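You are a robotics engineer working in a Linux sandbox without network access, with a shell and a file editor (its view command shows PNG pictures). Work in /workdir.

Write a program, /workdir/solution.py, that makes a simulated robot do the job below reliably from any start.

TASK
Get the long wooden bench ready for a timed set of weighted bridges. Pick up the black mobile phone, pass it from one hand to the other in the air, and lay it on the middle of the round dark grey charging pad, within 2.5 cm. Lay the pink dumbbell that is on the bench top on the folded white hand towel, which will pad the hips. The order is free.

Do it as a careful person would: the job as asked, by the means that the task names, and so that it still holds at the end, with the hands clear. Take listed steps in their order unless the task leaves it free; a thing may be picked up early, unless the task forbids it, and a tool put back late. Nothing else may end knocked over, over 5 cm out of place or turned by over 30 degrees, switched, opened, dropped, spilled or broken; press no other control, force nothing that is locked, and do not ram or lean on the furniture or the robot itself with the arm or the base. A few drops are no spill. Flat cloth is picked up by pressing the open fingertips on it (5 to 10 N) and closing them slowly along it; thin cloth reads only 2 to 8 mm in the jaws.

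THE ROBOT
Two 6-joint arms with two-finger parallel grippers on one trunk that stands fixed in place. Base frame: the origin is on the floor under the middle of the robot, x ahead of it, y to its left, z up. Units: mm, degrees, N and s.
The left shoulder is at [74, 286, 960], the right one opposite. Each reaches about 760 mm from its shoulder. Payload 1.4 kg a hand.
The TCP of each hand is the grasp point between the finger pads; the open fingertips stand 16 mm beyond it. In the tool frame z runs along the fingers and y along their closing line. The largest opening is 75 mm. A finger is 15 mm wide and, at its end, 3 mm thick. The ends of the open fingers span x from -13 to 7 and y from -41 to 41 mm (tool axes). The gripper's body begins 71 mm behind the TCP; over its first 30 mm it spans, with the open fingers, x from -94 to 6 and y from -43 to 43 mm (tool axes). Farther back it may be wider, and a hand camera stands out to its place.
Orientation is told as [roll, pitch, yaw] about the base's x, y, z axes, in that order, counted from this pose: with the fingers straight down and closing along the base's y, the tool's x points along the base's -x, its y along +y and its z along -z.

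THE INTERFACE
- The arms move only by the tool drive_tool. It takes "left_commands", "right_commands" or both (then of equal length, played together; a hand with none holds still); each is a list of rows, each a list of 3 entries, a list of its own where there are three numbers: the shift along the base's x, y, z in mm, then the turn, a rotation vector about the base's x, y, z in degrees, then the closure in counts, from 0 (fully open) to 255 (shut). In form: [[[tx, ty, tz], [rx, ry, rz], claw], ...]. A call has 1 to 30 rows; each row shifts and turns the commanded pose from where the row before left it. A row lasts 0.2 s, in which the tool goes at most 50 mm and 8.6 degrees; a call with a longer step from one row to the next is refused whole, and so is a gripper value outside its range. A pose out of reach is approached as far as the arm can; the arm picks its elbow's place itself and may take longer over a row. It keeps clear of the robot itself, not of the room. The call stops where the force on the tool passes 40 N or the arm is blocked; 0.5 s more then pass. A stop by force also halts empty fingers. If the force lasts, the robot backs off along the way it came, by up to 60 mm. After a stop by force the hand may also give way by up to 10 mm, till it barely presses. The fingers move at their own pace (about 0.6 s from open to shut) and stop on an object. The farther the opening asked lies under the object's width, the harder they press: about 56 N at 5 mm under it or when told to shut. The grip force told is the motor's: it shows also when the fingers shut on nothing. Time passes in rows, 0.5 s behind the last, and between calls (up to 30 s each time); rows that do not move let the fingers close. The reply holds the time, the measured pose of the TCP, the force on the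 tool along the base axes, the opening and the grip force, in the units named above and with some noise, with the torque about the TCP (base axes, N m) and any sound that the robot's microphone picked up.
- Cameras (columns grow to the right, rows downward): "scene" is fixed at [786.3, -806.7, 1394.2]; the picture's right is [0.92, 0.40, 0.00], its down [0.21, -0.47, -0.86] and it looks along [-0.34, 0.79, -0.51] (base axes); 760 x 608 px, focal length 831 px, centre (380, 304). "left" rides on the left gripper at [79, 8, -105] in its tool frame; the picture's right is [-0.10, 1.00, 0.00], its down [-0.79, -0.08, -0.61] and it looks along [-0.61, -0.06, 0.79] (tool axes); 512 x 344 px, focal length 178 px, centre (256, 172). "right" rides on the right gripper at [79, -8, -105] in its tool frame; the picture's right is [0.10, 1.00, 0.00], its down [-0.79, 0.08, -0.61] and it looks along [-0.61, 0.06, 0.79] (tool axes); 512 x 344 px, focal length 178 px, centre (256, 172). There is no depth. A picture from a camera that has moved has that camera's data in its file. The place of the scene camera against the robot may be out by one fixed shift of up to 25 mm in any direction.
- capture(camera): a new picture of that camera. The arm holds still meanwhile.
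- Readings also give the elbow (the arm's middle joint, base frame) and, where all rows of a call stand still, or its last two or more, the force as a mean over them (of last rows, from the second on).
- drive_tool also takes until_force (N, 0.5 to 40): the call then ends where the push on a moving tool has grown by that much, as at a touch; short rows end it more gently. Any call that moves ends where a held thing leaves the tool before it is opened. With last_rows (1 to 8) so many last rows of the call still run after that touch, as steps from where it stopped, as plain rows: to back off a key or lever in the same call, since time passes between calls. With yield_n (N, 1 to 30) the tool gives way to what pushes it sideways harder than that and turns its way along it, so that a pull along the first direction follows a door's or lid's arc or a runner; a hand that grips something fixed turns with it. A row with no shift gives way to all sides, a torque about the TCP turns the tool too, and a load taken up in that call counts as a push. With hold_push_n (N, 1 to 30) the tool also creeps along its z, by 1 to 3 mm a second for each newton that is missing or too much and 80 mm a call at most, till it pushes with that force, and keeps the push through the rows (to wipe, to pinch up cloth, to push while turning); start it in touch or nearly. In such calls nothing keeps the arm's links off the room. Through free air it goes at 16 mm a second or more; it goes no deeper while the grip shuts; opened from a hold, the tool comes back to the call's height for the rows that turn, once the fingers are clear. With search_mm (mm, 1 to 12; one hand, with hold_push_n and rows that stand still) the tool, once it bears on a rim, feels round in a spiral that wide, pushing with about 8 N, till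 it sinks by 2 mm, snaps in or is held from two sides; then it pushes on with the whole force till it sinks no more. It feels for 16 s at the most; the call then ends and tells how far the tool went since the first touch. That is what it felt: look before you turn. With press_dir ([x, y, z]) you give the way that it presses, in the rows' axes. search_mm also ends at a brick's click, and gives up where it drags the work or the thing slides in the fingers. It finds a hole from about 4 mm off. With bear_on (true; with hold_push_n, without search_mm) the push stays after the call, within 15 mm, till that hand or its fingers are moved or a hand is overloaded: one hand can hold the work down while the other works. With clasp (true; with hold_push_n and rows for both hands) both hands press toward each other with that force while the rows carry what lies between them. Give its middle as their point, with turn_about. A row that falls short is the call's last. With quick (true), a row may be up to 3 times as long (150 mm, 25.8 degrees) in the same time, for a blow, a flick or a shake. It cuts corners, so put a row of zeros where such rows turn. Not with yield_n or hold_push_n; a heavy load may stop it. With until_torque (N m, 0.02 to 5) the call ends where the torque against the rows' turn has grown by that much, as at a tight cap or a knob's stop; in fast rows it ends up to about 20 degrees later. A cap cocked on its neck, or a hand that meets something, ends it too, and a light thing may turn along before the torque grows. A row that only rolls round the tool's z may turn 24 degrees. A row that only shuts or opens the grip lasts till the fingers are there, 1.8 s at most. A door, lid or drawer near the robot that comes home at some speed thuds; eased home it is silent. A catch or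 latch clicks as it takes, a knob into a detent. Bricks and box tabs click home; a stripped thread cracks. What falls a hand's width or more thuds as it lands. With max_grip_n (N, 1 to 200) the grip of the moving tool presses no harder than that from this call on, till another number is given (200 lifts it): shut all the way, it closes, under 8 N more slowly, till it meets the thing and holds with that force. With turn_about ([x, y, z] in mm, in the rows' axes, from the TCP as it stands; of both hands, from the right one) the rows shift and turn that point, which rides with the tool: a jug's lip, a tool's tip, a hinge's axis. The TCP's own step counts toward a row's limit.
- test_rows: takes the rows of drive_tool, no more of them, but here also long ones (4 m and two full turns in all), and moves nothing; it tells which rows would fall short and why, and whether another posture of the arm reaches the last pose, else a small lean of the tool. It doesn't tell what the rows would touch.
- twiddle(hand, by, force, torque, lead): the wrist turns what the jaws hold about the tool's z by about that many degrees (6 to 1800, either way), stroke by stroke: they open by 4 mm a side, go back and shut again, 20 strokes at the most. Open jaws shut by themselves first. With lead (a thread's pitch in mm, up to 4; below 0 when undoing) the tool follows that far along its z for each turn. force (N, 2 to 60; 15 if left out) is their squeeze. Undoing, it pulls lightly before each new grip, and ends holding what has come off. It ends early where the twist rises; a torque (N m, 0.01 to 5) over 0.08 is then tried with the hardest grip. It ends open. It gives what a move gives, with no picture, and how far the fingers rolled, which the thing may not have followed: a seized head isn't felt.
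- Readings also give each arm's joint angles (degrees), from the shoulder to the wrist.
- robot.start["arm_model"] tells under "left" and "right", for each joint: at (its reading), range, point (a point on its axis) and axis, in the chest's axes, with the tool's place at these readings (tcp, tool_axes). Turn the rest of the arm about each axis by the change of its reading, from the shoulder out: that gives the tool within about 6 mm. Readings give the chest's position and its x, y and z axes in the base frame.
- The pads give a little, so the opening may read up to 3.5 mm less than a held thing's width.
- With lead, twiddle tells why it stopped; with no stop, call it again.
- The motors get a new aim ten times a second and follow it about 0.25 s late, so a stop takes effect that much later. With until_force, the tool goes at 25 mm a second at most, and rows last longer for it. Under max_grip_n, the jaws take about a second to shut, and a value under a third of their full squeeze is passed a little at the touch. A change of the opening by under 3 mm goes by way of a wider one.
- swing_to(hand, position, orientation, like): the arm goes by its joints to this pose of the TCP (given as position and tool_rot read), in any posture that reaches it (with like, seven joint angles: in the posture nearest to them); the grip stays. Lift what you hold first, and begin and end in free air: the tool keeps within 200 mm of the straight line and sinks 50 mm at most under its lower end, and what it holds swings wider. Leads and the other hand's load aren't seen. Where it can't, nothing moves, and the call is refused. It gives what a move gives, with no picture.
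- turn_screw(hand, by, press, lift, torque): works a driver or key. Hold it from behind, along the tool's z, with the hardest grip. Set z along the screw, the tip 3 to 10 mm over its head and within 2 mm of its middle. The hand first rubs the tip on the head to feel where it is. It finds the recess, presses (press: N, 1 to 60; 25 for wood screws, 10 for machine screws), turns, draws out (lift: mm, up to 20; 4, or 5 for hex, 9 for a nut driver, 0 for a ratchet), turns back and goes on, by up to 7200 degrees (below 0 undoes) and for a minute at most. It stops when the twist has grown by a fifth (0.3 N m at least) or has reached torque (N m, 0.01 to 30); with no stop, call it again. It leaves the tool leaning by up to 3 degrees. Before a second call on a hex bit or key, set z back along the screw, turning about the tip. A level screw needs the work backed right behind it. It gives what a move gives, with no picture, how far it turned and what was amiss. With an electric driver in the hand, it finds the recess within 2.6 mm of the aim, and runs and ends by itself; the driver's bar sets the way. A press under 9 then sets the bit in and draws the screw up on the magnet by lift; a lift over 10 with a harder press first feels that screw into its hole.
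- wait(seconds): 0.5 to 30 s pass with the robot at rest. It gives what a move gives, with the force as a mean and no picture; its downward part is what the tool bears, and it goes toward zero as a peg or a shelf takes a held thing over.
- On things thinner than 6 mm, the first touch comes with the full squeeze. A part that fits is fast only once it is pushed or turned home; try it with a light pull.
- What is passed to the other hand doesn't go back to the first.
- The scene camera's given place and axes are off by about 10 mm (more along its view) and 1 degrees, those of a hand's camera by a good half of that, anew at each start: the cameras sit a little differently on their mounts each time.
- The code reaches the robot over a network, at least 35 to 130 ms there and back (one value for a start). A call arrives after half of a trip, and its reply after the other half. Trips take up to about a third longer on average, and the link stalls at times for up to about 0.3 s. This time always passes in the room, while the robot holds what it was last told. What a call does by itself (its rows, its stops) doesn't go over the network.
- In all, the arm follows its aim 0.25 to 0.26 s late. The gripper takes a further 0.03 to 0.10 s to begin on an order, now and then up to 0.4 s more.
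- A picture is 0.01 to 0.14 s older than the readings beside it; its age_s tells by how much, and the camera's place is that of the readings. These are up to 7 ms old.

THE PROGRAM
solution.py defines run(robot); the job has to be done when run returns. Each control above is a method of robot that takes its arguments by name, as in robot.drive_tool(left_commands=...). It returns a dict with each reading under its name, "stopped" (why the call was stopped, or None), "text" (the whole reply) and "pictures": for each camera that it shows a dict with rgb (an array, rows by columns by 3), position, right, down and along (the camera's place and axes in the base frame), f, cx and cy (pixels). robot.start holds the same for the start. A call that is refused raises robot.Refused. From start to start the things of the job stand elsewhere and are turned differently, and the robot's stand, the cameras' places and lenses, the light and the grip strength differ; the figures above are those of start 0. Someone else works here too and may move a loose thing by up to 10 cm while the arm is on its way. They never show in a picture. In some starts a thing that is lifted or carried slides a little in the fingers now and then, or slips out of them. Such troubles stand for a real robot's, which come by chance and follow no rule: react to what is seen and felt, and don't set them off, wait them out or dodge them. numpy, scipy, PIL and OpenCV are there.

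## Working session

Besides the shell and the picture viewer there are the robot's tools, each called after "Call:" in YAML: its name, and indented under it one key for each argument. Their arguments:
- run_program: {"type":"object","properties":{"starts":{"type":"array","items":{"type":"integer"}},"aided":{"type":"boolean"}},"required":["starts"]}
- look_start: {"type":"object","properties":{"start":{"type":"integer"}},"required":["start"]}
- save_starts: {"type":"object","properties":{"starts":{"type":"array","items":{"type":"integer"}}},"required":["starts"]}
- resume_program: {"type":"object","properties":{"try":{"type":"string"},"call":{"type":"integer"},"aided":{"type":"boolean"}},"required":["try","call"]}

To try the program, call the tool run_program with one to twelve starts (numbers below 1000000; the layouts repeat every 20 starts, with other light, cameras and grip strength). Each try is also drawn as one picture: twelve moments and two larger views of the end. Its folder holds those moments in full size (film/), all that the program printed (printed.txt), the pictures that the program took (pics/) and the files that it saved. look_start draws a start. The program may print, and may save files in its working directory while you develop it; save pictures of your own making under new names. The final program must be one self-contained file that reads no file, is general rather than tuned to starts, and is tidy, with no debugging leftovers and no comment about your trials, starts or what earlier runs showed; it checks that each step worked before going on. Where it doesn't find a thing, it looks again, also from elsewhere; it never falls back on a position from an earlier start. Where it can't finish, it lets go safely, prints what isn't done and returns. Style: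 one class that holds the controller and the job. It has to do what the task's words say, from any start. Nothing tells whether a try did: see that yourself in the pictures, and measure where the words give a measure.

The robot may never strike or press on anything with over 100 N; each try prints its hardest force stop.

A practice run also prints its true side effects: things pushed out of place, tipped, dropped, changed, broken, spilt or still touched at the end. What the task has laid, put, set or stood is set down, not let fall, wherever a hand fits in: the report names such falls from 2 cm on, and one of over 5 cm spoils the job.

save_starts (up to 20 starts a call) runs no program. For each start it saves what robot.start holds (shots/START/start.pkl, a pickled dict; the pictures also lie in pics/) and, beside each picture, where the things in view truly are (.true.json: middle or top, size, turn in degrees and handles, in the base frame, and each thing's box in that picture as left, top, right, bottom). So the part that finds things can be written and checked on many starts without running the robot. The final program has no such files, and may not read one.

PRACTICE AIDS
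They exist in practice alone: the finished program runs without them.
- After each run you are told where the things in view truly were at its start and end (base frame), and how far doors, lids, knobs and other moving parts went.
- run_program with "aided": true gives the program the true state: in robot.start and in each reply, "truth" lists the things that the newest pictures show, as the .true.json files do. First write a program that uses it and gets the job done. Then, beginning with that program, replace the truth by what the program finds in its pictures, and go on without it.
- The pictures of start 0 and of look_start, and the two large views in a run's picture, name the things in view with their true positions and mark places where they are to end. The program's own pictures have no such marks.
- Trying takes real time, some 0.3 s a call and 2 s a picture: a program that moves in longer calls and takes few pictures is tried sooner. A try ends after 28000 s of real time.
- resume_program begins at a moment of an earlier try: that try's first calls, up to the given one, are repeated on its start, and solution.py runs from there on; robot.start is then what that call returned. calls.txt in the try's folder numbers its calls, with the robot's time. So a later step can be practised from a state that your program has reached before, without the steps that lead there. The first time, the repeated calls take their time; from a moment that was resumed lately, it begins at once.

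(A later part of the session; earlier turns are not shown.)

Call:
run_program:
  starts: [172,173,174,175,176,177,178,179,185,186,187,188]

```text
start 172: the program ran to its end; ended at 179 s after 94 calls; force stops 0; side effects: none; picture: runs/018_start172/film.png
truly, at the start (base frame, mm): mobile phone middle [488.0, -214.0, 785.0], turned 0.0 degrees; charging pad top [630.0, -80.0, 790.0], turned 0.0 degrees; dumbbell middle [361.0, -100.0, 810.0], turned 158.0 degrees; hand towel middle [560.0, 220.0, 791.0]; trainer plunger middle [610.0, -530.0, 833.0], slid to -0.0 (shut 0.0, open 15.0); finger press trainer middle [610.0, -530.0, 797.0], turned 0.0 degrees; left bench drawer middle [503.0, 100.0, 649.0], slid to 0.0 (shut 0.0, open 360.0); timer dial middle [640.0, -370.0, 855.0], turned to -0.0 degrees (shut -45.0, open 45.0); middle bench drawer middle [503.0, -430.0, 649.0], slid to 0.0 (shut 0.0, open 360.0); phone start key middle [541.0, -228.0, 790.0], slid to -0.0 (shut 0.0, open 1.0); phone reset key middle [541.0, -200.0, 790.0], slid to -0.0 (shut 0.0, open 1.0)
truly, at the end (base frame, mm): mobile phone middle [630.0, -82.0, 795.0], turned 165.0 degrees; charging pad top [630.0, -80.0, 790.0], turned 0.0 degrees; dumbbell middle [560.0, 235.0, 824.0], turned 179.0 degrees; hand towel middle [560.0, 220.0, 791.0]; trainer plunger middle [610.0, -530.0, 833.0], slid to -0.0 (shut 0.0, open 15.0); finger press trainer middle [610.0, -530.0, 797.0], turned 0.0 degrees; middle bench drawer middle [503.0, -430.0, 649.0], slid to 0.0 (shut 0.0, open 360.0); timer dial middle [640.0, -370.0, 855.0], turned to -0.0 degrees (shut -45.0, open 45.0)
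truly, parts that move: trainer plunger slides from 0 (shut) to 15 (open) mm: -0 at the start, -0 to -0 on the way, -0 at the end; left bench drawer slides from 0 (shut) to 360 (open) mm: 0 at the start, 0 to 0 on the way, 0 at the end; timer dial turns from -45 (shut) to 45 (open) degrees: -0 at the start, -0 to -0 on the way, -0 at the end; middle bench drawer slides from 0 (shut) to 360 (open) mm: 0 at the start, 0 to 0 on the way, 0 at the end; phone start key slides from 0 (shut) to 1 (open) mm: -0 at the start, -0 to -0 on the way, -0 at the end; phone reset key slides from 0 (shut) to 1 (open) mm: -0 at the start, -0 to -0 on the way, -0 at the end; timer start key slides from 0 (shut) to 2 (open) mm: -0 at the start, -0 to -0 on the way, -0 at the end; timer reset key slides from 0 (shut) to 2 (open) mm: -0 at the start, -0 to -0 on the way, -0 at the end
Done.

start 173: the program ran to its end; ended at 183 s after 99 calls; force stops 0; side effects: none; picture: runs/018_start173/film.png
truly, at the start (base frame, mm): mobile phone middle [315.0, -245.0, 785.0], turned 0.0 degrees; charging pad top [580.0, -30.0, 790.0], turned 0.0 degrees; dumbbell middle [290.0, 49.0, 810.0], turned 110.0 degrees; hand towel middle [510.0, 270.0, 791.0]; phone reset key middle [368.0, -231.0, 790.0], slid to -0.0 (shut 0.0, open 1.0); phone start key middle [368.0, -259.0, 790.0], slid to -0.0 (shut 0.0, open 1.0); timer start key middle [585.0, -212.0, 844.0], slid to -0.0 (shut 0.0, open 2.0); timer reset key middle [585.0, -262.0, 844.0], slid to -0.0 (shut 0.0, open 2.0); timer dial middle [590.0, -320.0, 855.0], turned to -0.0 degrees (shut -45.0, open 45.0); charging pad middle [580.0, -30.0, 785.0], turned 0.0 degrees; interval timer middle [595.0, -270.0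, 811.0], turned -90.0 degrees; left bench drawer middle [453.0, 150.0, 649.0], slid to 0.0 (shut 0.0, open 360.0); middle bench drawer middle [453.0, -380.0, 649.0], slid to 0.0 (shut 0.0, open 360.0); lid middle [750.0, -150.0, 990.0], turned -80.0 degrees
truly, at the end (base frame, mm): mobile phone middle [581.0, -33.0, 795.0], turned -24.0 degrees; charging pad top [580.0, -30.0, 790.0], turned 0.0 degrees; dumbbell middle [508.0, 266.0, 823.0], turned 100.0 degrees; hand towel middle [510.0, 270.0, 791.0]; trainer plunger middle [560.0, -480.0, 833.0], slid to -0.0 (shut 0.0, open 15.0); finger press trainer middle [560.0, -480.0, 797.0], turned 0.0 degrees; timer dial middle [590.0, -320.0, 855.0], turned to -0.0 degrees (shut -45.0, open 45.0); middle bench drawer middle [453.0, -380.0, 649.0], slid to 0.0 (shut 0.0, open 360.0); timer reset key middle [585.0, -262.0, 844.0], slid to -0.0 (shut 0.0, open 2.0)
truly, parts that move: phone reset key slides from 0 (shut) to 1 (open) mm: -0 at the start, -0 to -0 on the way, -0 at the end; phone start key slides from 0 (shut) to 1 (open) mm: -0 at the start, -0 to -0 on the way, -0 at the end; timer start key slides from 0 (shut) to 2 (open) mm: -0 at the start, -0 to -0 on the way, -0 at the end; timer reset key slides from 0 (shut) to 2 (open) mm: -0 at the start, -0 to -0 on the way, -0 at the end; timer dial turns from -45 (shut) to 45 (open) degrees: -0 at the start, -0 to -0 on the way, -0 at the end; left bench drawer slides from 0 (shut) to 360 (open) mm: 0 at the start, 0 to 0 on the way, 0 at the end; middle bench drawer slides from 0 (shut) to 360 (open) mm: 0 at the start, 0 to 0 on the way, 0 at the end; trainer plunger slides from 0 (shut) to 15 (open) mm: -0 at the start, -0 to -0 on the way, -0 at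 the end
Done.

start 174: the program ran to its end; ended at 176 s after 103 calls; force stops 0; side effects: none; picture: runs/018_start174/film.png
truly, at the start (base frame, mm): mobile phone middle [459.0, -220.0, 785.0], turned 0.0 degrees; charging pad top [630.0, -80.0, 790.0], turned 0.0 degrees; dumbbell middle [465.0, -88.0, 810.0], turned -22.0 degrees; hand towel middle [560.0, 220.0, 791.0]; trainer plunger middle [610.0, -530.0, 833.0], slid to -0.0 (shut 0.0, open 15.0); left bench drawer middle [503.0, 100.0, 649.0], slid to 0.0 (shut 0.0, open 360.0); finger press trainer middle [610.0, -530.0, 797.0], turned 0.0 degrees; phone start key middle [512.0, -234.0, 790.0], slid to -0.0 (shut 0.0, open 1.0); timer dial middle [640.0, -370.0, 855.0], turned to -0.0 degrees (shut -45.0, open 45.0); middle bench drawer middle [503.0, -430.0, 649.0], slid to 0.0 (shut 0.0, open 360.0); phone reset key middle [512.0, -206.0, 790.0], slid to -0.0 (shut 0.0, open 1.0); charging pad middle [630.0, -80.0, 785.0], turned 0.0 degrees
truly, at the end (base frame, mm): mobile phone middle [629.0, -81.0, 795.0], turned 166.0 degrees; charging pad top [630.0, -80.0, 790.0], turned 0.0 degrees; dumbbell middle [561.0, 228.0, 823.0], turned -74.0 degrees; hand towel middle [560.0, 220.0, 791.0]; trainer plunger middle [610.0, -530.0, 833.0], slid to -0.0 (shut 0.0, open 15.0); finger press trainer middle [610.0, -530.0, 797.0], turned 0.0 degrees; middle bench drawer middle [503.0, -430.0, 649.0], slid to 0.0 (shut 0.0, open 360.0); timer dial middle [640.0, -370.0, 855.0], turned to -0.0 degrees (shut -45.0, open 45.0)
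truly, parts that move: trainer plunger slides from 0 (shut) to 15 (open) mm: -0 at the start, -0 to -0 on the way, -0 at the end; left bench drawer slides from 0 (shut) to 360 (open) mm: 0 at the start, 0 to 0 on the way, 0 at the end; phone start key slides from 0 (shut) to 1 (open) mm: -0 at the start, -0 to -0 on the way, -0 at the end; timer dial turns from -45 (shut) to 45 (open) degrees: -0 at the start, -0 to -0 on the way, -0 at the end; middle bench drawer slides from 0 (shut) to 360 (open) mm: 0 at the start, 0 to 0 on the way, 0 at the end; phone reset key slides from 0 (shut) to 1 (open) mm: -0 at the start, -0 to -0 on the way, -0 at the end; timer start key slides from 0 (shut) to 2 (open) mm: -0 at the start, -0 to -0 on the way, -0 at the end; timer reset key slides from 0 (shut) to 2 (open) mm: -0 at the start, -0 to -0 on the way, -0 at the end
Done.

start 175: the program ran to its end; ended at 233 s after 140 calls; force stops 0; side effects: none; picture: runs/018_start175/film.png
truly, at the start (base frame, mm): mobile phone middle [360.0, -171.0, 785.0], turned 0.0 degrees; charging pad top [630.0, -30.0, 790.0], turned 0.0 degrees; dumbbell middle [438.0, -53.0, 810.0], turned -171.0 degrees; hand towel middle [560.0, 270.0, 791.0]; phone reset key middle [413.0, -157.0, 790.0], slid to -0.0 (shut 0.0, open 1.0); phone start key middle [413.0, -185.0, 790.0], slid to -0.0 (shut 0.0, open 1.0); timer start key middle [635.0, -212.0, 844.0], slid to -0.0 (shut 0.0, open 2.0); timer reset key middle [635.0, -262.0, 844.0], slid to -0.0 (shut 0.0, open 2.0); charging pad middle [630.0, -30.0, 785.0], turned 0.0 degrees; timer dial middle [640.0, -320.0, 855.0], turned to -0.0 degrees (shut -45.0, open 45.0); interval timer middle [645.0,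 -270.0, 811.0], turned -90.0 degrees; left bench drawer middle [503.0, 150.0, 649.0], slid to 0.0 (shut 0.0, open 360.0)
truly, at the end (base frame, mm): mobile phone middle [633.0, -32.0, 795.0], turned 150.0 degrees; charging pad top [630.0, -30.0, 790.0], turned 0.0 degrees; dumbbell middle [548.0, 281.0, 823.0], turned 120.0 degrees; hand towel middle [562.0, 267.0, 791.0]; trainer plunger middle [610.0, -480.0, 833.0], slid to -0.0 (shut 0.0, open 15.0); finger press trainer middle [610.0, -480.0, 797.0], turned 0.0 degrees; middle bench drawer middle [503.0, -380.0, 649.0], slid to 0.0 (shut 0.0, open 360.0); timer dial middle [640.0, -320.0, 855.0], turned to -0.0 degrees (shut -45.0, open 45.0)
truly, parts that move: phone reset key slides from 0 (shut) to 1 (open) mm: -0 at the start, -0 to -0 on the way, -0 at the end; phone start key slides from 0 (shut) to 1 (open) mm: -0 at the start, -0 to -0 on the way, -0 at the end; timer start key slides from 0 (shut) to 2 (open) mm: -0 at the start, -0 to -0 on the way, -0 at the end; timer reset key slides from 0 (shut) to 2 (open) mm: -0 at the start, -0 to -0 on the way, -0 at the end; timer dial turns from -45 (shut) to 45 (open) degrees: -0 at the start, -0 to -0 on the way, -0 at the end; left bench drawer slides from 0 (shut) to 360 (open) mm: 0 at the start, 0 to 0 on the way, 0 at the end; trainer plunger slides from 0 (shut) to 15 (open) mm: -0 at the start, -0 to -0 on the way, -0 at the end; middle bench drawer slides from 0 (shut) to 360 (open) mm: 0 at the start, 0 to 0 on the way, 0 at the end
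Done.

start 176: the program ran to its end; ended at 175 s after 95 calls; force stops 0; side effects: none; picture: runs/018_start176/film.png
truly, at the start (base frame, mm): mobile phone middle [422.0, -222.0, 785.0], turned 0.0 degrees; charging pad top [630.0, -80.0, 790.0], turned 0.0 degrees; dumbbell middle [460.0, -74.0, 810.0], turned -21.0 degrees; hand towel middle [560.0, 220.0, 791.0]; phone start key middle [475.0, -236.0, 790.0], slid to -0.0 (shut 0.0, open 1.0); trainer plunger middle [610.0, -530.0, 833.0], slid to -0.0 (shut 0.0, open 15.0); phone reset key middle [475.0, -208.0, 790.0], slid to -0.0 (shut 0.0, open 1.0); finger press trainer middle [610.0, -530.0, 797.0], turned 0.0 degrees; left bench drawer middle [503.0, 100.0, 649.0], slid to 0.0 (shut 0.0, open 360.0); timer dial middle [640.0, -370.0, 855.0], turned to -0.0 degrees (shut -45.0, open 45.0); middle bench drawer middle [503.0, -430.0, 649.0], slid to 0.0 (shut 0.0, open 360.0); charging pad middle [630.0, -80.0, 785.0], turned 0.0 degrees; timer reset key middle [635.0, -312.0, 844.0], slid to -0.0 (shut 0.0, open 2.0)
truly, at the end (base frame, mm): mobile phone middle [626.0, -80.0, 795.0], turned 145.0 degrees; charging pad top [630.0, -80.0, 790.0], turned 0.0 degrees; dumbbell middle [564.0, 219.0, 823.0], turned -62.0 degrees; hand towel middle [560.0, 220.0, 791.0]; trainer plunger middle [610.0, -530.0, 833.0], slid to -0.0 (shut 0.0, open 15.0); finger press trainer middle [610.0, -530.0, 797.0], turned 0.0 degrees; middle bench drawer middle [503.0, -430.0, 649.0], slid to 0.0 (shut 0.0, open 360.0); timer dial middle [640.0, -370.0, 855.0], turned to -0.0 degrees (shut -45.0, open 45.0)
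truly, parts that move: phone start key slides from 0 (shut) to 1 (open) mm: -0 at the start, -0 to -0 on the way, -0 at the end; trainer plunger slides from 0 (shut) to 15 (open) mm: -0 at the start, -0 to -0 on the way, -0 at the end; phone reset key slides from 0 (shut) to 1 (open) mm: -0 at the start, -0 to -0 on the way, -0 at the end; left bench drawer slides from 0 (shut) to 360 (open) mm: 0 at the start, 0 to 0 on the way, 0 at the end; timer dial turns from -45 (shut) to 45 (open) degrees: -0 at the start, -0 to -0 on the way, -0 at the end; middle bench drawer slides from 0 (shut) to 360 (open) mm: 0 at the start, 0 to 0 on the way, 0 at the end; timer reset key slides from 0 (shut) to 2 (open) mm: -0 at the start, -0 to -0 on the way, -0 at the end; timer start key slides from 0 (shut) to 2 (open) mm: -0 at the start, -0 to -0 on the way, -0 at the end
Done.

start 177: the program ran to its end; ended at 254 s after 164 calls; force stops 0; side effects: none; picture: runs/018_start177/film.png
truly, at the start (base frame, mm): mobile phone middle [434.0, 235.0, 785.0], turned 45.0 degrees; charging pad top [537.0, 424.0, 790.0], turned 45.0 degrees; dumbbell middle [313.0, 250.0, 810.0], turned -132.0 degrees; hand towel middle [275.0, 587.0, 791.0]; phone reset key middle [461.0, 282.0, 790.0], slid to -0.0 (shut 0.0, open 1.0); phone start key middle [481.0, 262.0, 790.0], slid to -0.0 (shut 0.0, open 1.0); charging pad middle [537.0, 424.0, 785.0], turned 45.0 degrees; left bench drawer middle [320.0, 462.0, 649.0], slid to 0.0 (shut 0.0, open 360.0)
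truly, at the end (base frame, mm): mobile phone middle [543.0, 426.0, 795.0], turned -155.0 degrees; charging pad top [537.0, 424.0, 790.0], turned 45.0 degrees; dumbbell middle [288.0, 576.0, 823.0], turned -61.0 degrees; hand towel middle [275.0, 587.0, 791.0]; phone start key middle [489.0, 417.0, 800.0], slid to -0.0 (shut 0.0, open 1.0); phone reset key middle [501.0, 392.0, 800.0], slid to -0.0 (shut 0.0, open 1.0); left bench drawer middle [320.0, 462.0, 649.0], slid to 0.0 (shut 0.0, open 360.0); charging pad middle [537.0, 424.0, 785.0], turned 45.0 degrees
truly, parts that move: phone reset key slides from 0 (shut) to 1 (open) mm: -0 at the start, -0 to -0 on the way, -0 at the end; phone start key slides from 0 (shut) to 1 (open) mm: -0 at the start, -0 to -0 on the way, -0 at the end; left bench drawer slides from 0 (shut) to 360 (open) mm: 0 at the start, 0 to 0 on the way, 0 at the end; timer start key slides from 0 (shut) to 2 (open) mm: -0 at the start, -0 to -0 on the way, -0 at the end; timer reset key slides from 0 (shut) to 2 (open) mm: -0 at the start, -0 to -0 on the way, -0 at the end; timer dial turns from -45 (shut) to 45 (open) degrees: -0 at the start, -0 to -0 on the way, -0 at the end; middle bench drawer slides from 0 (shut) to 360 (open) mm: 0 at the start, 0 to 0 on the way, 0 at the end; trainer plunger slides from 0 (shut) to 15 (open) mm: -0 at the start, -0 to -0 on the way, -0 at the end
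Trouble: the phone has moved.
Trouble: the phone has slipped out of the right hand.
Trouble while clearing up: stopped in row 1 (right hand): the held thing left the tool; the commanded pose is now the measured one.
Done.

start 178: the program ran to its end; ended at 223 s after 118 calls; force stops 0; side effects: none; picture: runs/018_start178/film.png
truly, at the start (base frame, mm): mobile phone middle [434.0, -217.0, 785.0], turned 0.0 degrees; charging pad top [630.0, -80.0, 790.0], turned 0.0 degrees; dumbbell middle [328.0, -30.0, 810.0], turned 108.0 degrees; hand towel middle [560.0, 220.0, 791.0]; trainer plunger middle [610.0, -530.0, 833.0], slid to -0.0 (shut 0.0, open 15.0); left bench drawer middle [503.0, 100.0, 649.0], slid to 0.0 (shut 0.0, open 360.0); phone start key middle [487.0, -231.0, 790.0], slid to -0.0 (shut 0.0, open 1.0); finger press trainer middle [610.0, -530.0, 797.0], turned 0.0 degrees; phone reset key middle [487.0, -203.0, 790.0], slid to -0.0 (shut 0.0, open 1.0); timer dial middle [640.0, -370.0, 855.0], turned to -0.0 degrees (shut -45.0, open 45.0); charging pad middle [630.0, -80.0, 785.0], turned 0.0 degrees; middle bench drawer middle [503.0, -430.0, 649.0], slid to 0.0 (shut 0.0, open 360.0); timer reset key middle [635.0, -312.0, 844.0], slid to -0.0 (shut 0.0, open 2.0)
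truly, at the end (base frame, mm): mobile phone middle [628.0, -81.0, 795.0], turned 146.0 degrees; charging pad top [630.0, -80.0, 790.0], turned 0.0 degrees; dumbbell middle [559.0, 232.0, 824.0], turned 179.0 degrees; hand towel middle [560.0, 220.0, 791.0]; trainer plunger middle [610.0, -530.0, 833.0], slid to -0.0 (shut 0.0, open 15.0); finger press trainer middle [610.0, -530.0, 797.0], turned 0.0 degrees; middle bench drawer middle [503.0, -430.0, 649.0], slid to 0.0 (shut 0.0, open 360.0)
truly, parts that move: trainer plunger slides from 0 (shut) to 15 (open) mm: -0 at the start, -0 to -0 on the way, -0 at the end; left bench drawer slides from 0 (shut) to 360 (open) mm: 0 at the start, 0 to 0 on the way, 0 at the end; phone start key slides from 0 (shut) to 1 (open) mm: -0 at the start, -0 to -0 on the way, -0 at the end; phone reset key slides from 0 (shut) to 1 (open) mm: -0 at the start, -0 to -0 on the way, -0 at the end; timer dial turns from -45 (shut) to 45 (open) degrees: -0 at the start, -0 to -0 on the way, -0 at the end; middle bench drawer slides from 0 (shut) to 360 (open) mm: 0 at the start, 0 to 0 on the way, 0 at the end; timer reset key slides from 0 (shut) to 2 (open) mm: -0 at the start, -0 to -0 on the way, -0 at the end; timer start key slides from 0 (shut) to 2 (open) mm: -0 at the start, -0 to -0 on the way, -0 at the end
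Trouble: the dumbbell has moved.
Done.

start 179: the program ran to its end; ended at 227 s after 137 calls; force stops 0; side effects: none; picture: runs/018_start179/film.png
truly, at the start (base frame, mm): mobile phone middle [324.0, -176.0, 785.0], turned 0.0 degrees; charging pad top [580.0, -80.0, 790.0], turned 0.0 degrees; dumbbell middle [369.0, -59.0, 810.0], turned -5.0 degrees; hand towel middle [510.0, 220.0, 791.0]; phone reset key middle [377.0, -162.0, 790.0], slid to -0.0 (shut 0.0, open 1.0); phone start key middle [377.0, -190.0, 790.0], slid to -0.0 (shut 0.0, open 1.0); timer start key middle [585.0, -262.0, 844.0], slid to -0.0 (shut 0.0, open 2.0); charging pad middle [580.0, -80.0, 785.0], turned 0.0 degrees; timer reset key middle [585.0, -312.0, 844.0], slid to -0.0 (shut 0.0, open 2.0); left bench drawer middle [453.0, 100.0, 649.0], slid to 0.0 (shut 0.0, open 360.0); interval timer middle [595.0, -320.0, 811.0], turned -90.0 degrees; timer dial middle [590.0, -370.0, 855.0], turned to -0.0 degrees (shut -45.0, open 45.0)
truly, at the end (base frame, mm): mobile phone middle [581.0, -84.0, 795.0], turned 153.0 degrees; charging pad top [580.0, -80.0, 790.0], turned 0.0 degrees; dumbbell middle [484.0, 232.0, 823.0], turned -70.0 degrees; hand towel middle [510.0, 219.0, 791.0]; trainer plunger middle [560.0, -530.0, 833.0], slid to -0.0 (shut 0.0, open 15.0); finger press trainer middle [560.0, -530.0, 797.0], turned 0.0 degrees; timer dial middle [590.0, -370.0, 855.0], turned to -0.0 degrees (shut -45.0, open 45.0); middle bench drawer middle [453.0, -430.0, 649.0], slid to 0.0 (shut 0.0, open 360.0); timer reset key middle [585.0, -312.0, 844.0], slid to -0.0 (shut 0.0, open 2.0); interval timer middle [595.0, -320.0, 811.0], turned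 -90.0 degrees; timer start key middle [585.0, -262.0, 844.0], slid to -0.0 (shut 0.0, open 2.0)
truly, parts that move: phone reset key slides from 0 (shut) to 1 (open) mm: -0 at the start, -0 to -0 on the way, -0 at the end; phone start key slides from 0 (shut) to 1 (open) mm: -0 at the start, -0 to -0 on the way, -0 at the end; timer start key slides from 0 (shut) to 2 (open) mm: -0 at the start, -0 to -0 on the way, -0 at the end; timer reset key slides from 0 (shut) to 2 (open) mm: -0 at the start, -0 to -0 on the way, -0 at the end; left bench drawer slides from 0 (shut) to 360 (open) mm: 0 at the start, 0 to 0 on the way, 0 at the end; timer dial turns from -45 (shut) to 45 (open) degrees: -0 at the start, -0 to -0 on the way, -0 at the end; trainer plunger slides from 0 (shut) to 15 (open) mm: -0 at the start, -0 to -0 on the way, -0 at the end; middle bench drawer slides from 0 (shut) to 360 (open) mm: 0 at the start, 0 to 0 on the way, 0 at the end
Done.

start 185: the program ran to its end; ended at 251 s after 143 calls; force stops 0; side effects: none; picture: runs/018_start185/film.png
truly, at the start (base frame, mm): mobile phone middle [349.0, -167.0, 785.0], turned 0.0 degrees; charging pad top [630.0, -80.0, 790.0], turned 0.0 degrees; dumbbell middle [514.0, -114.0, 810.0], turned 98.0 degrees; hand towel middle [560.0, 220.0, 791.0]; phone reset key middle [402.0, -153.0, 790.0], slid to -0.0 (shut 0.0, open 1.0); phone start key middle [402.0, -181.0, 790.0], slid to -0.0 (shut 0.0, open 1.0); timer start key middle [635.0, -262.0, 844.0], slid to -0.0 (shut 0.0, open 2.0); charging pad middle [630.0, -80.0, 785.0], turned 0.0 degrees; timer reset key middle [635.0, -312.0, 844.0], slid to -0.0 (shut 0.0, open 2.0); interval timer middle [645.0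, -320.0, 811.0], turned -90.0 degrees
truly, at the end (base frame, mm): mobile phone middle [629.0, -83.0, 795.0], turned 169.0 degrees; charging pad top [630.0, -80.0, 790.0], turned 0.0 degrees; dumbbell middle [562.0, 215.0, 823.0], turned 102.0 degrees; hand towel middle [561.0, 221.0, 791.0]; trainer plunger middle [610.0, -530.0, 833.0], slid to -0.0 (shut 0.0, open 15.0); finger press trainer middle [610.0, -530.0, 797.0], turned 0.0 degrees; middle bench drawer middle [503.0, -430.0, 649.0], slid to 0.0 (shut 0.0, open 360.0); timer dial middle [640.0, -370.0, 855.0], turned to -0.0 degrees (shut -45.0, open 45.0); timer reset key middle [635.0, -312.0, 844.0], slid to -0.0 (shut 0.0, open 2.0)
truly, parts that move: phone reset key slides from 0 (shut) to 1 (open) mm: -0 at the start, -0 to -0 on the way, -0 at the end; phone start key slides from 0 (shut) to 1 (open) mm: -0 at the start, -0 to -0 on the way, -0 at the end; timer start key slides from 0 (shut) to 2 (open) mm: -0 at the start, -0 to -0 on the way, -0 at the end; timer reset key slides from 0 (shut) to 2 (open) mm: -0 at the start, -0 to -0 on the way, -0 at the end; trainer plunger slides from 0 (shut) to 15 (open) mm: -0 at the start, -0 to -0 on the way, -0 at the end; middle bench drawer slides from 0 (shut) to 360 (open) mm: 0 at the start, 0 to 0 on the way, 0 at the end; left bench drawer slides from 0 (shut) to 360 (open) mm: 0 at the start, 0 to 0 on the way, 0 at the end; timer dial turns from -45 (shut) to 45 (open) degrees: -0 at the start, -0 to -0 on the way, -0 at the end
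Done.

start 186: the program ran to its end; ended at 191 s after 112 calls; force stops 0; side effects: none; picture: runs/018_start186/film.png
truly, at the start (base frame, mm): mobile phone middle [307.0, -198.0, 785.0], turned 0.0 degrees; charging pad top [580.0, -30.0, 790.0], turned 0.0 degrees; dumbbell middle [406.0, -8.0, 810.0], turned -10.0 degrees; hand towel middle [510.0, 270.0, 791.0]; phone start key middle [360.0, -212.0, 790.0], slid to -0.0 (shut 0.0, open 1.0); trainer plunger middle [560.0, -480.0, 833.0], slid to -0.0 (shut 0.0, open 15.0); phone reset key middle [360.0, -184.0, 790.0], slid to -0.0 (shut 0.0, open 1.0); finger press trainer middle [560.0, -480.0, 797.0], turned 0.0 degrees; timer dial middle [590.0, -320.0, 855.0], turned to -0.0 degrees (shut -45.0, open 45.0); middle bench drawer middle [453.0, -380.0, 649.0], slid to 0.0 (shut 0.0, open 360.0); timer reset key middle [585.0, -262.0, 844.0], slid to -0.0 (shut 0.0, open 2.0); charging pad middle [580.0, -30.0, 785.0], turned 0.0 degrees; interval timer middle [595.0, -270.0, 811.0], turned -90.0 degrees; left bench drawer middle [453.0, 150.0, 649.0], slid to 0.0 (shut 0.0, open 360.0); timer start key middle [585.0, -212.0, 844.0], slid to -0.0 (shut 0.0, open 2.0)
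truly, at the end (base frame, mm): mobile phone middle [580.0, -33.0, 795.0], turned -14.0 degrees; charging pad top [580.0, -30.0, 790.0], turned 0.0 degrees; dumbbell middle [506.0, 283.0, 823.0], turned -76.0 degrees; hand towel middle [510.0, 270.0, 791.0]; trainer plunger middle [560.0, -480.0, 833.0], slid to -0.0 (shut 0.0, open 15.0); finger press trainer middle [560.0, -480.0, 797.0], turned 0.0 degrees; timer dial middle [590.0, -320.0, 855.0], turned to -0.0 degrees (shut -45.0, open 45.0); middle bench drawer middle [453.0, -380.0, 649.0], slid to 0.0 (shut 0.0, open 360.0); timer reset key middle [585.0, -262.0, 844.0], slid to -0.0 (shut 0.0, open 2.0)
truly, parts that move: phone start key slides from 0 (shut) to 1 (open) mm: -0 at the start, -0 to -0 on the way, -0 at the end; trainer plunger slides from 0 (shut) to 15 (open) mm: -0 at the start, -0 to -0 on the way, -0 at the end; phone reset key slides from 0 (shut) to 1 (open) mm: -0 at the start, -0 to -0 on the way, -0 at the end; timer dial turns from -45 (shut) to 45 (open) degrees: -0 at the start, -0 to -0 on the way, -0 at the end; middle bench drawer slides from 0 (shut) to 360 (open) mm: 0 at the start, 0 to 0 on the way, 0 at the end; timer reset key slides from 0 (shut) to 2 (open) mm: -0 at the start, -0 to -0 on the way, -0 at the end; left bench drawer slides from 0 (shut) to 360 (open) mm: 0 at the start, 0 to 0 on the way, 0 at the end; timer start key slides from 0 (shut) to 2 (open) mm: -0 at the start, -0 to -0 on the way, -0 at the end
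Trouble: the phone has moved.
Done.

start 187: the program ran to its end; ended at 186 s after 115 calls; force stops 0; side effects: none; picture: runs/018_start187/film.png
truly, at the start (base frame, mm): mobile phone middle [419.0, 57.0, 785.0], turned 45.0 degrees; charging pad top [502.0, 318.0, 790.0], turned 45.0 degrees; dumbbell middle [279.0, 199.0, 810.0], turned 137.0 degrees; hand towel middle [240.0, 481.0, 791.0]; charging pad middle [502.0, 318.0, 785.0], turned 45.0 degrees; left bench drawer middle [285.0, 356.0, 649.0], slid to 0.0 (shut 0.0, open 360.0); phone reset key middle [447.0, 104.0, 790.0], slid to -0.0 (shut 0.0, open 1.0); phone start key middle [466.0, 84.0, 790.0], slid to -0.0 (shut 0.0, open 1.0); timer start key middle [634.0, 193.0, 844.0], slid to -0.0 (shut 0.0, open 2.0); water bottle middle [707.0, 354.0, 886.0], turned -35.0 degrees; timer reset key middle [670.0, 158.0, 844.0], slid to -0.0 (shut 0.0, open 2.0)
truly, at the end (base frame, mm): mobile phone middle [509.0, 320.0, 795.0], turned -150.0 degrees; charging pad top [502.0, 318.0, 790.0], turned 45.0 degrees; dumbbell middle [244.0, 455.0, 823.0], turned -63.0 degrees; hand towel middle [240.0, 482.0, 791.0]; phone start key middle [457.0, 306.0, 800.0], slid to -0.0 (shut 0.0, open 1.0); phone reset key middle [471.0, 281.0, 800.0], slid to -0.0 (shut 0.0, open 1.0); charging pad middle [502.0, 318.0, 785.0], turned 45.0 degrees
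truly, parts that move: left bench drawer slides from 0 (shut) to 360 (open) mm: 0 at the start, 0 to 0 on the way, 0 at the end; phone reset key slides from 0 (shut) to 1 (open) mm: -0 at the start, -0 to -0 on the way, -0 at the end; phone start key slides from 0 (shut) to 1 (open) mm: -0 at the start, -0 to -0 on the way, -0 at the end; timer start key slides from 0 (shut) to 2 (open) mm: -0 at the start, -0 to -0 on the way, -0 at the end; timer reset key slides from 0 (shut) to 2 (open) mm: -0 at the start, -0 to -0 on the way, -0 at the end; timer dial turns from -45 (shut) to 45 (open) degrees: -0 at the start, -0 to -0 on the way, -0 at the end; middle bench drawer slides from 0 (shut) to 360 (open) mm: 0 at the start, 0 to 0 on the way, 0 at the end; trainer plunger slides from 0 (shut) to 15 (open) mm: -0 at the start, -0 to -0 on the way, -0 at the end
Trouble: the phone has moved.
Done.

start 188: the program ran to its end; ended at 313 s after 193 calls; force stops 0; side effects: none; picture: runs/018_start188/film.png
truly, at the start (base frame, mm): mobile phone middle [294.0, -104.0, 785.0], turned 0.0 degrees; charging pad top [580.0, -30.0, 790.0], turned 0.0 degrees; dumbbell middle [329.0, 55.0, 810.0], turned 100.0 degrees; hand towel middle [510.0, 270.0, 791.0]; phone reset key middle [347.0, -90.0, 790.0], slid to -0.0 (shut 0.0, open 1.0); phone start key middle [347.0, -118.0, 790.0], slid to -0.0 (shut 0.0, open 1.0); charging pad middle [580.0, -30.0, 785.0], turned 0.0 degrees; timer start key middle [585.0, -212.0, 844.0], slid to -0.0 (shut 0.0, open 2.0); left bench drawer middle [453.0, 150.0, 649.0], slid to 0.0 (shut 0.0, open 360.0); timer reset key middle [585.0, -262.0, 844.0], slid to -0.0 (shut 0.0, open 2.0); interval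 timer middle [595.0, -270.0, 811.0], turned -90.0 degrees; timer dial middle [590.0, -320.0, 855.0], turned to -0.0 degrees (shut -45.0, open 45.0)
truly, at the end (base frame, mm): mobile phone middle [583.0, -32.0, 795.0], turned 164.0 degrees; charging pad top [580.0, -30.0, 790.0], turned 0.0 degrees; dumbbell middle [512.0, 256.0, 823.0], turned 104.0 degrees; hand towel middle [510.0, 270.0, 791.0]; trainer plunger middle [560.0, -480.0, 833.0], slid to -0.0 (shut 0.0, open 15.0); finger press trainer middle [560.0, -480.0, 797.0], turned 0.0 degrees; timer dial middle [590.0, -320.0, 855.0], turned to -0.0 degrees (shut -45.0, open 45.0); middle bench drawer middle [453.0, -380.0, 649.0], slid to 0.0 (shut 0.0, open 360.0); timer reset key middle [585.0, -262.0, 844.0], slid to -0.0 (shut 0.0, open 2.0)
truly, parts that move: phone reset key slides from 0 (shut) to 1 (open) mm: -0 at the start, -0 to -0 on the way, -0 at the end; phone start key slides from 0 (shut) to 1 (open) mm: -0 at the start, -0 to -0 on the way, -0 at the end; timer start key slides from 0 (shut) to 2 (open) mm: -0 at the start, -0 to -0 on the way, -0 at the end; left bench drawer slides from 0 (shut) to 360 (open) mm: 0 at the start, 0 to 0 on the way, 0 at the end; timer reset key slides from 0 (shut) to 2 (open) mm: -0 at the start, -0 to -0 on the way, -0 at the end; timer dial turns from -45 (shut) to 45 (open) degrees: -0 at the start, -0 to -0 on the way, -0 at the end; trainer plunger slides from 0 (shut) to 15 (open) mm: -0 at the start, -0 to -0 on the way, -0 at the end; middle bench drawer slides from 0 (shut) to 360 (open) mm: 0 at the start, 0 to 0 on the way, 0 at the end
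Trouble: stopped in row 10 (right hand): the held thing left the tool; the commanded pose is now the measured one.
Trouble: stopped in row 10 (right hand): the held thing left the tool; the commanded pose is now the measured one.
Done.
```

View /workdir/runs/018_start188/film.png

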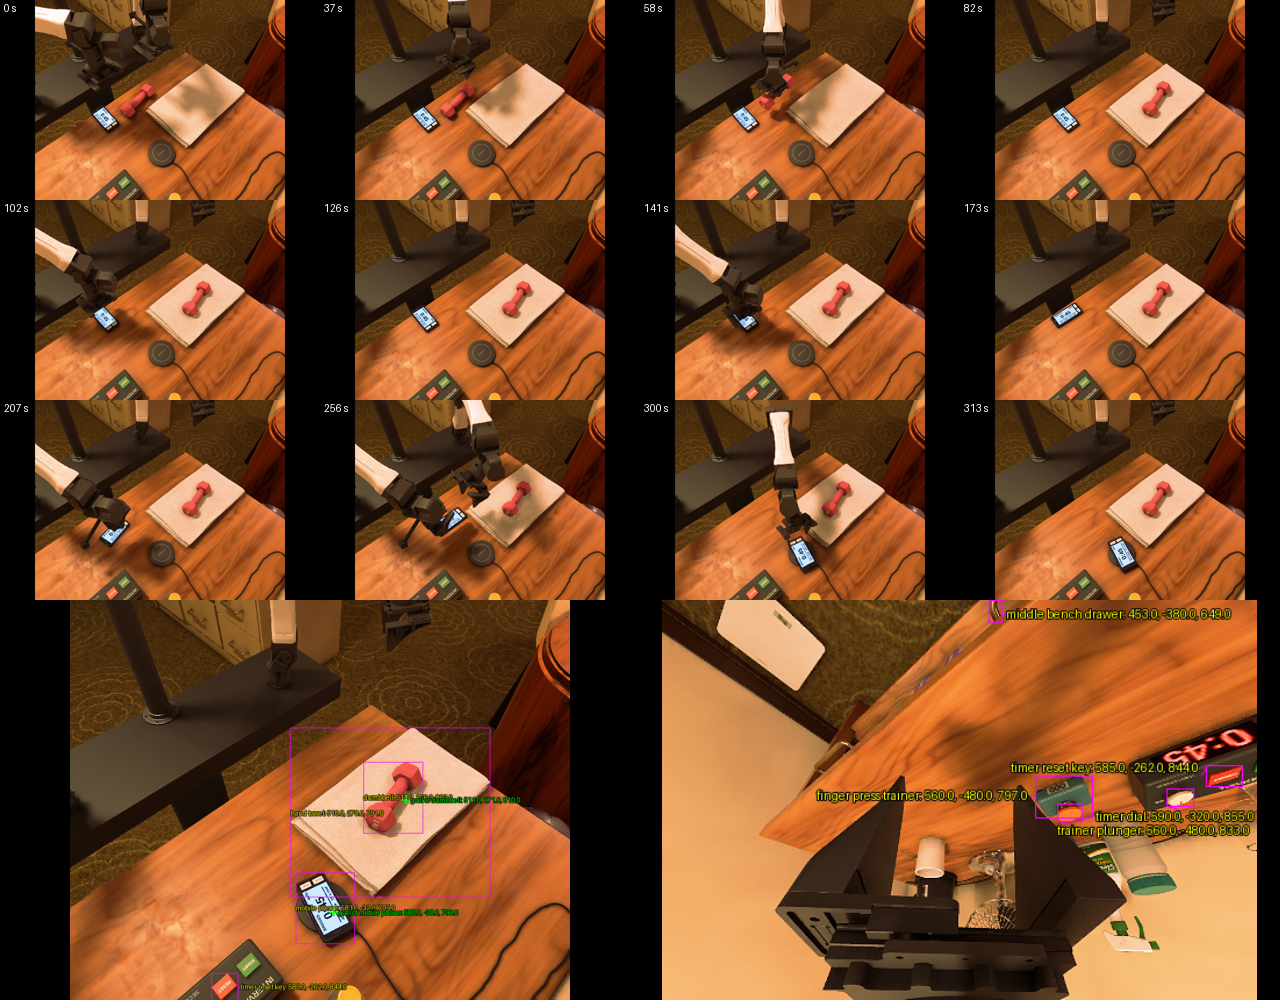

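View /workdir/runs/018_start175/film.png

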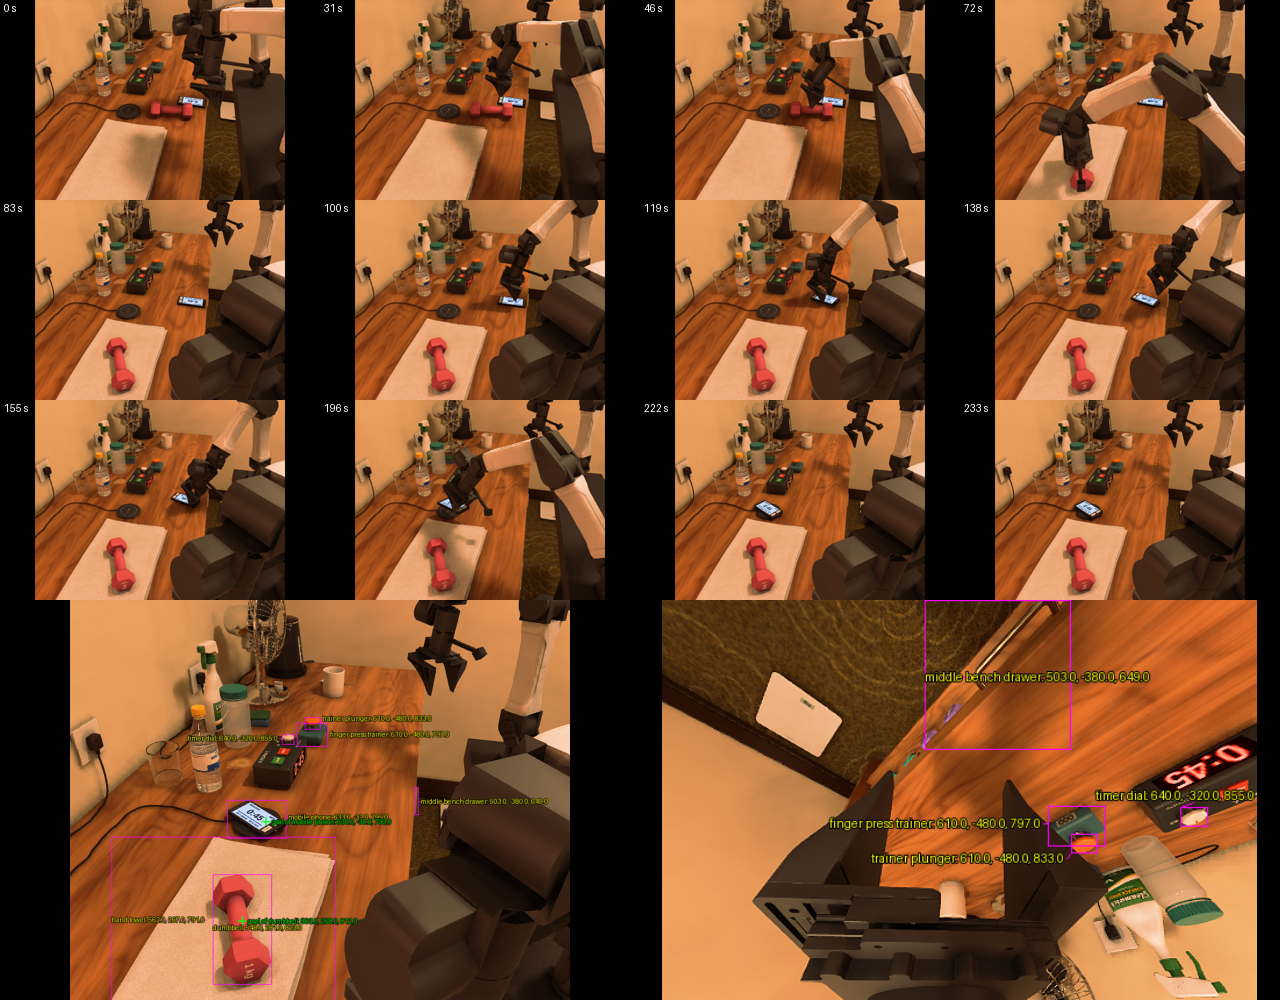

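```bash
cd /workdir/runs/018_start175; ls; ls pics | head -8; sed -n '1,6p;100,112p' calls.txt | cut -c1-260; cat pics/$(ls pics | grep json | sed -n 20p) | head -c 900
```

```text
calls.txt
film
film.png
pics
printed.txt
solution.py
000_left.json
000_left.png
000_right.json
000_right.png
000_scene.json
000_scene.png
004_scene.json
004_scene.png
1 14.7 s drive_tool
2 17.9 s drive_tool
3 18.0 s capture
4 30.6 s drive_tool
5 30.7 s capture
6 33.5 s capture
100 175.5 s drive_tool
101 176.3 s drive_tool
102 176.4 s capture
103 177.3 s drive_tool
104 178.2 s drive_tool
105 179.0 s drive_tool
106 179.1 s capture
107 180.1 s drive_tool
108 181.0 s drive_tool
109 181.1 s capture
110 183.0 s drive_tool
111 184.0 s drive_tool
112 186.3 s drive_tool
{"position": [281.9, -141.6, 957.4], "right": [0.2263, 0.974, -0.0165], "down": [0.5727, -0.1193, 0.8111], "along": [0.7879, -0.1929, -0.5847], "f": 178.5, "cx": 256.0, "cy": 172.0, "age_s": 0.04}
```

```bash
cd /workdir/dev; cat > passes.py <<'E'
import sys,glob,os,cv2,json,numpy as np
tiles=[]
for f in sorted(glob.glob(f'/workdir/runs/{sys.argv[1]}_*')):
    pics=sorted(glob.glob(f+'/pics/*.png'));pics=[p for p in pics if not p.endswith('scene.png')]
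    last=pics[-1].split('_')[-1];i=max(k for k,p in enumerate(pics) if not p.endswith(last))
    p=pics[i+4];im=cv2.resize(cv2.imread(p)[:260,70:450],(304,208),interpolation=cv2.INTER_AREA)
    cv2.putText(im,f.split('start')[-1]+' '+os.path.basename(p)[:-4],(4,16),0,.5,(255,255,255),1);tiles.append(im)
while len(tiles)%4: tiles.append(0*tiles[0])
cv2.imwrite(f'/workdir/out/passes_{sys.argv[1]}.png',np.vstack([np.hstack(tiles[k:k+4]) for k in range(0,len(tiles),4)]))
E
python3 passes.py 018
```

```text
(no output)
```

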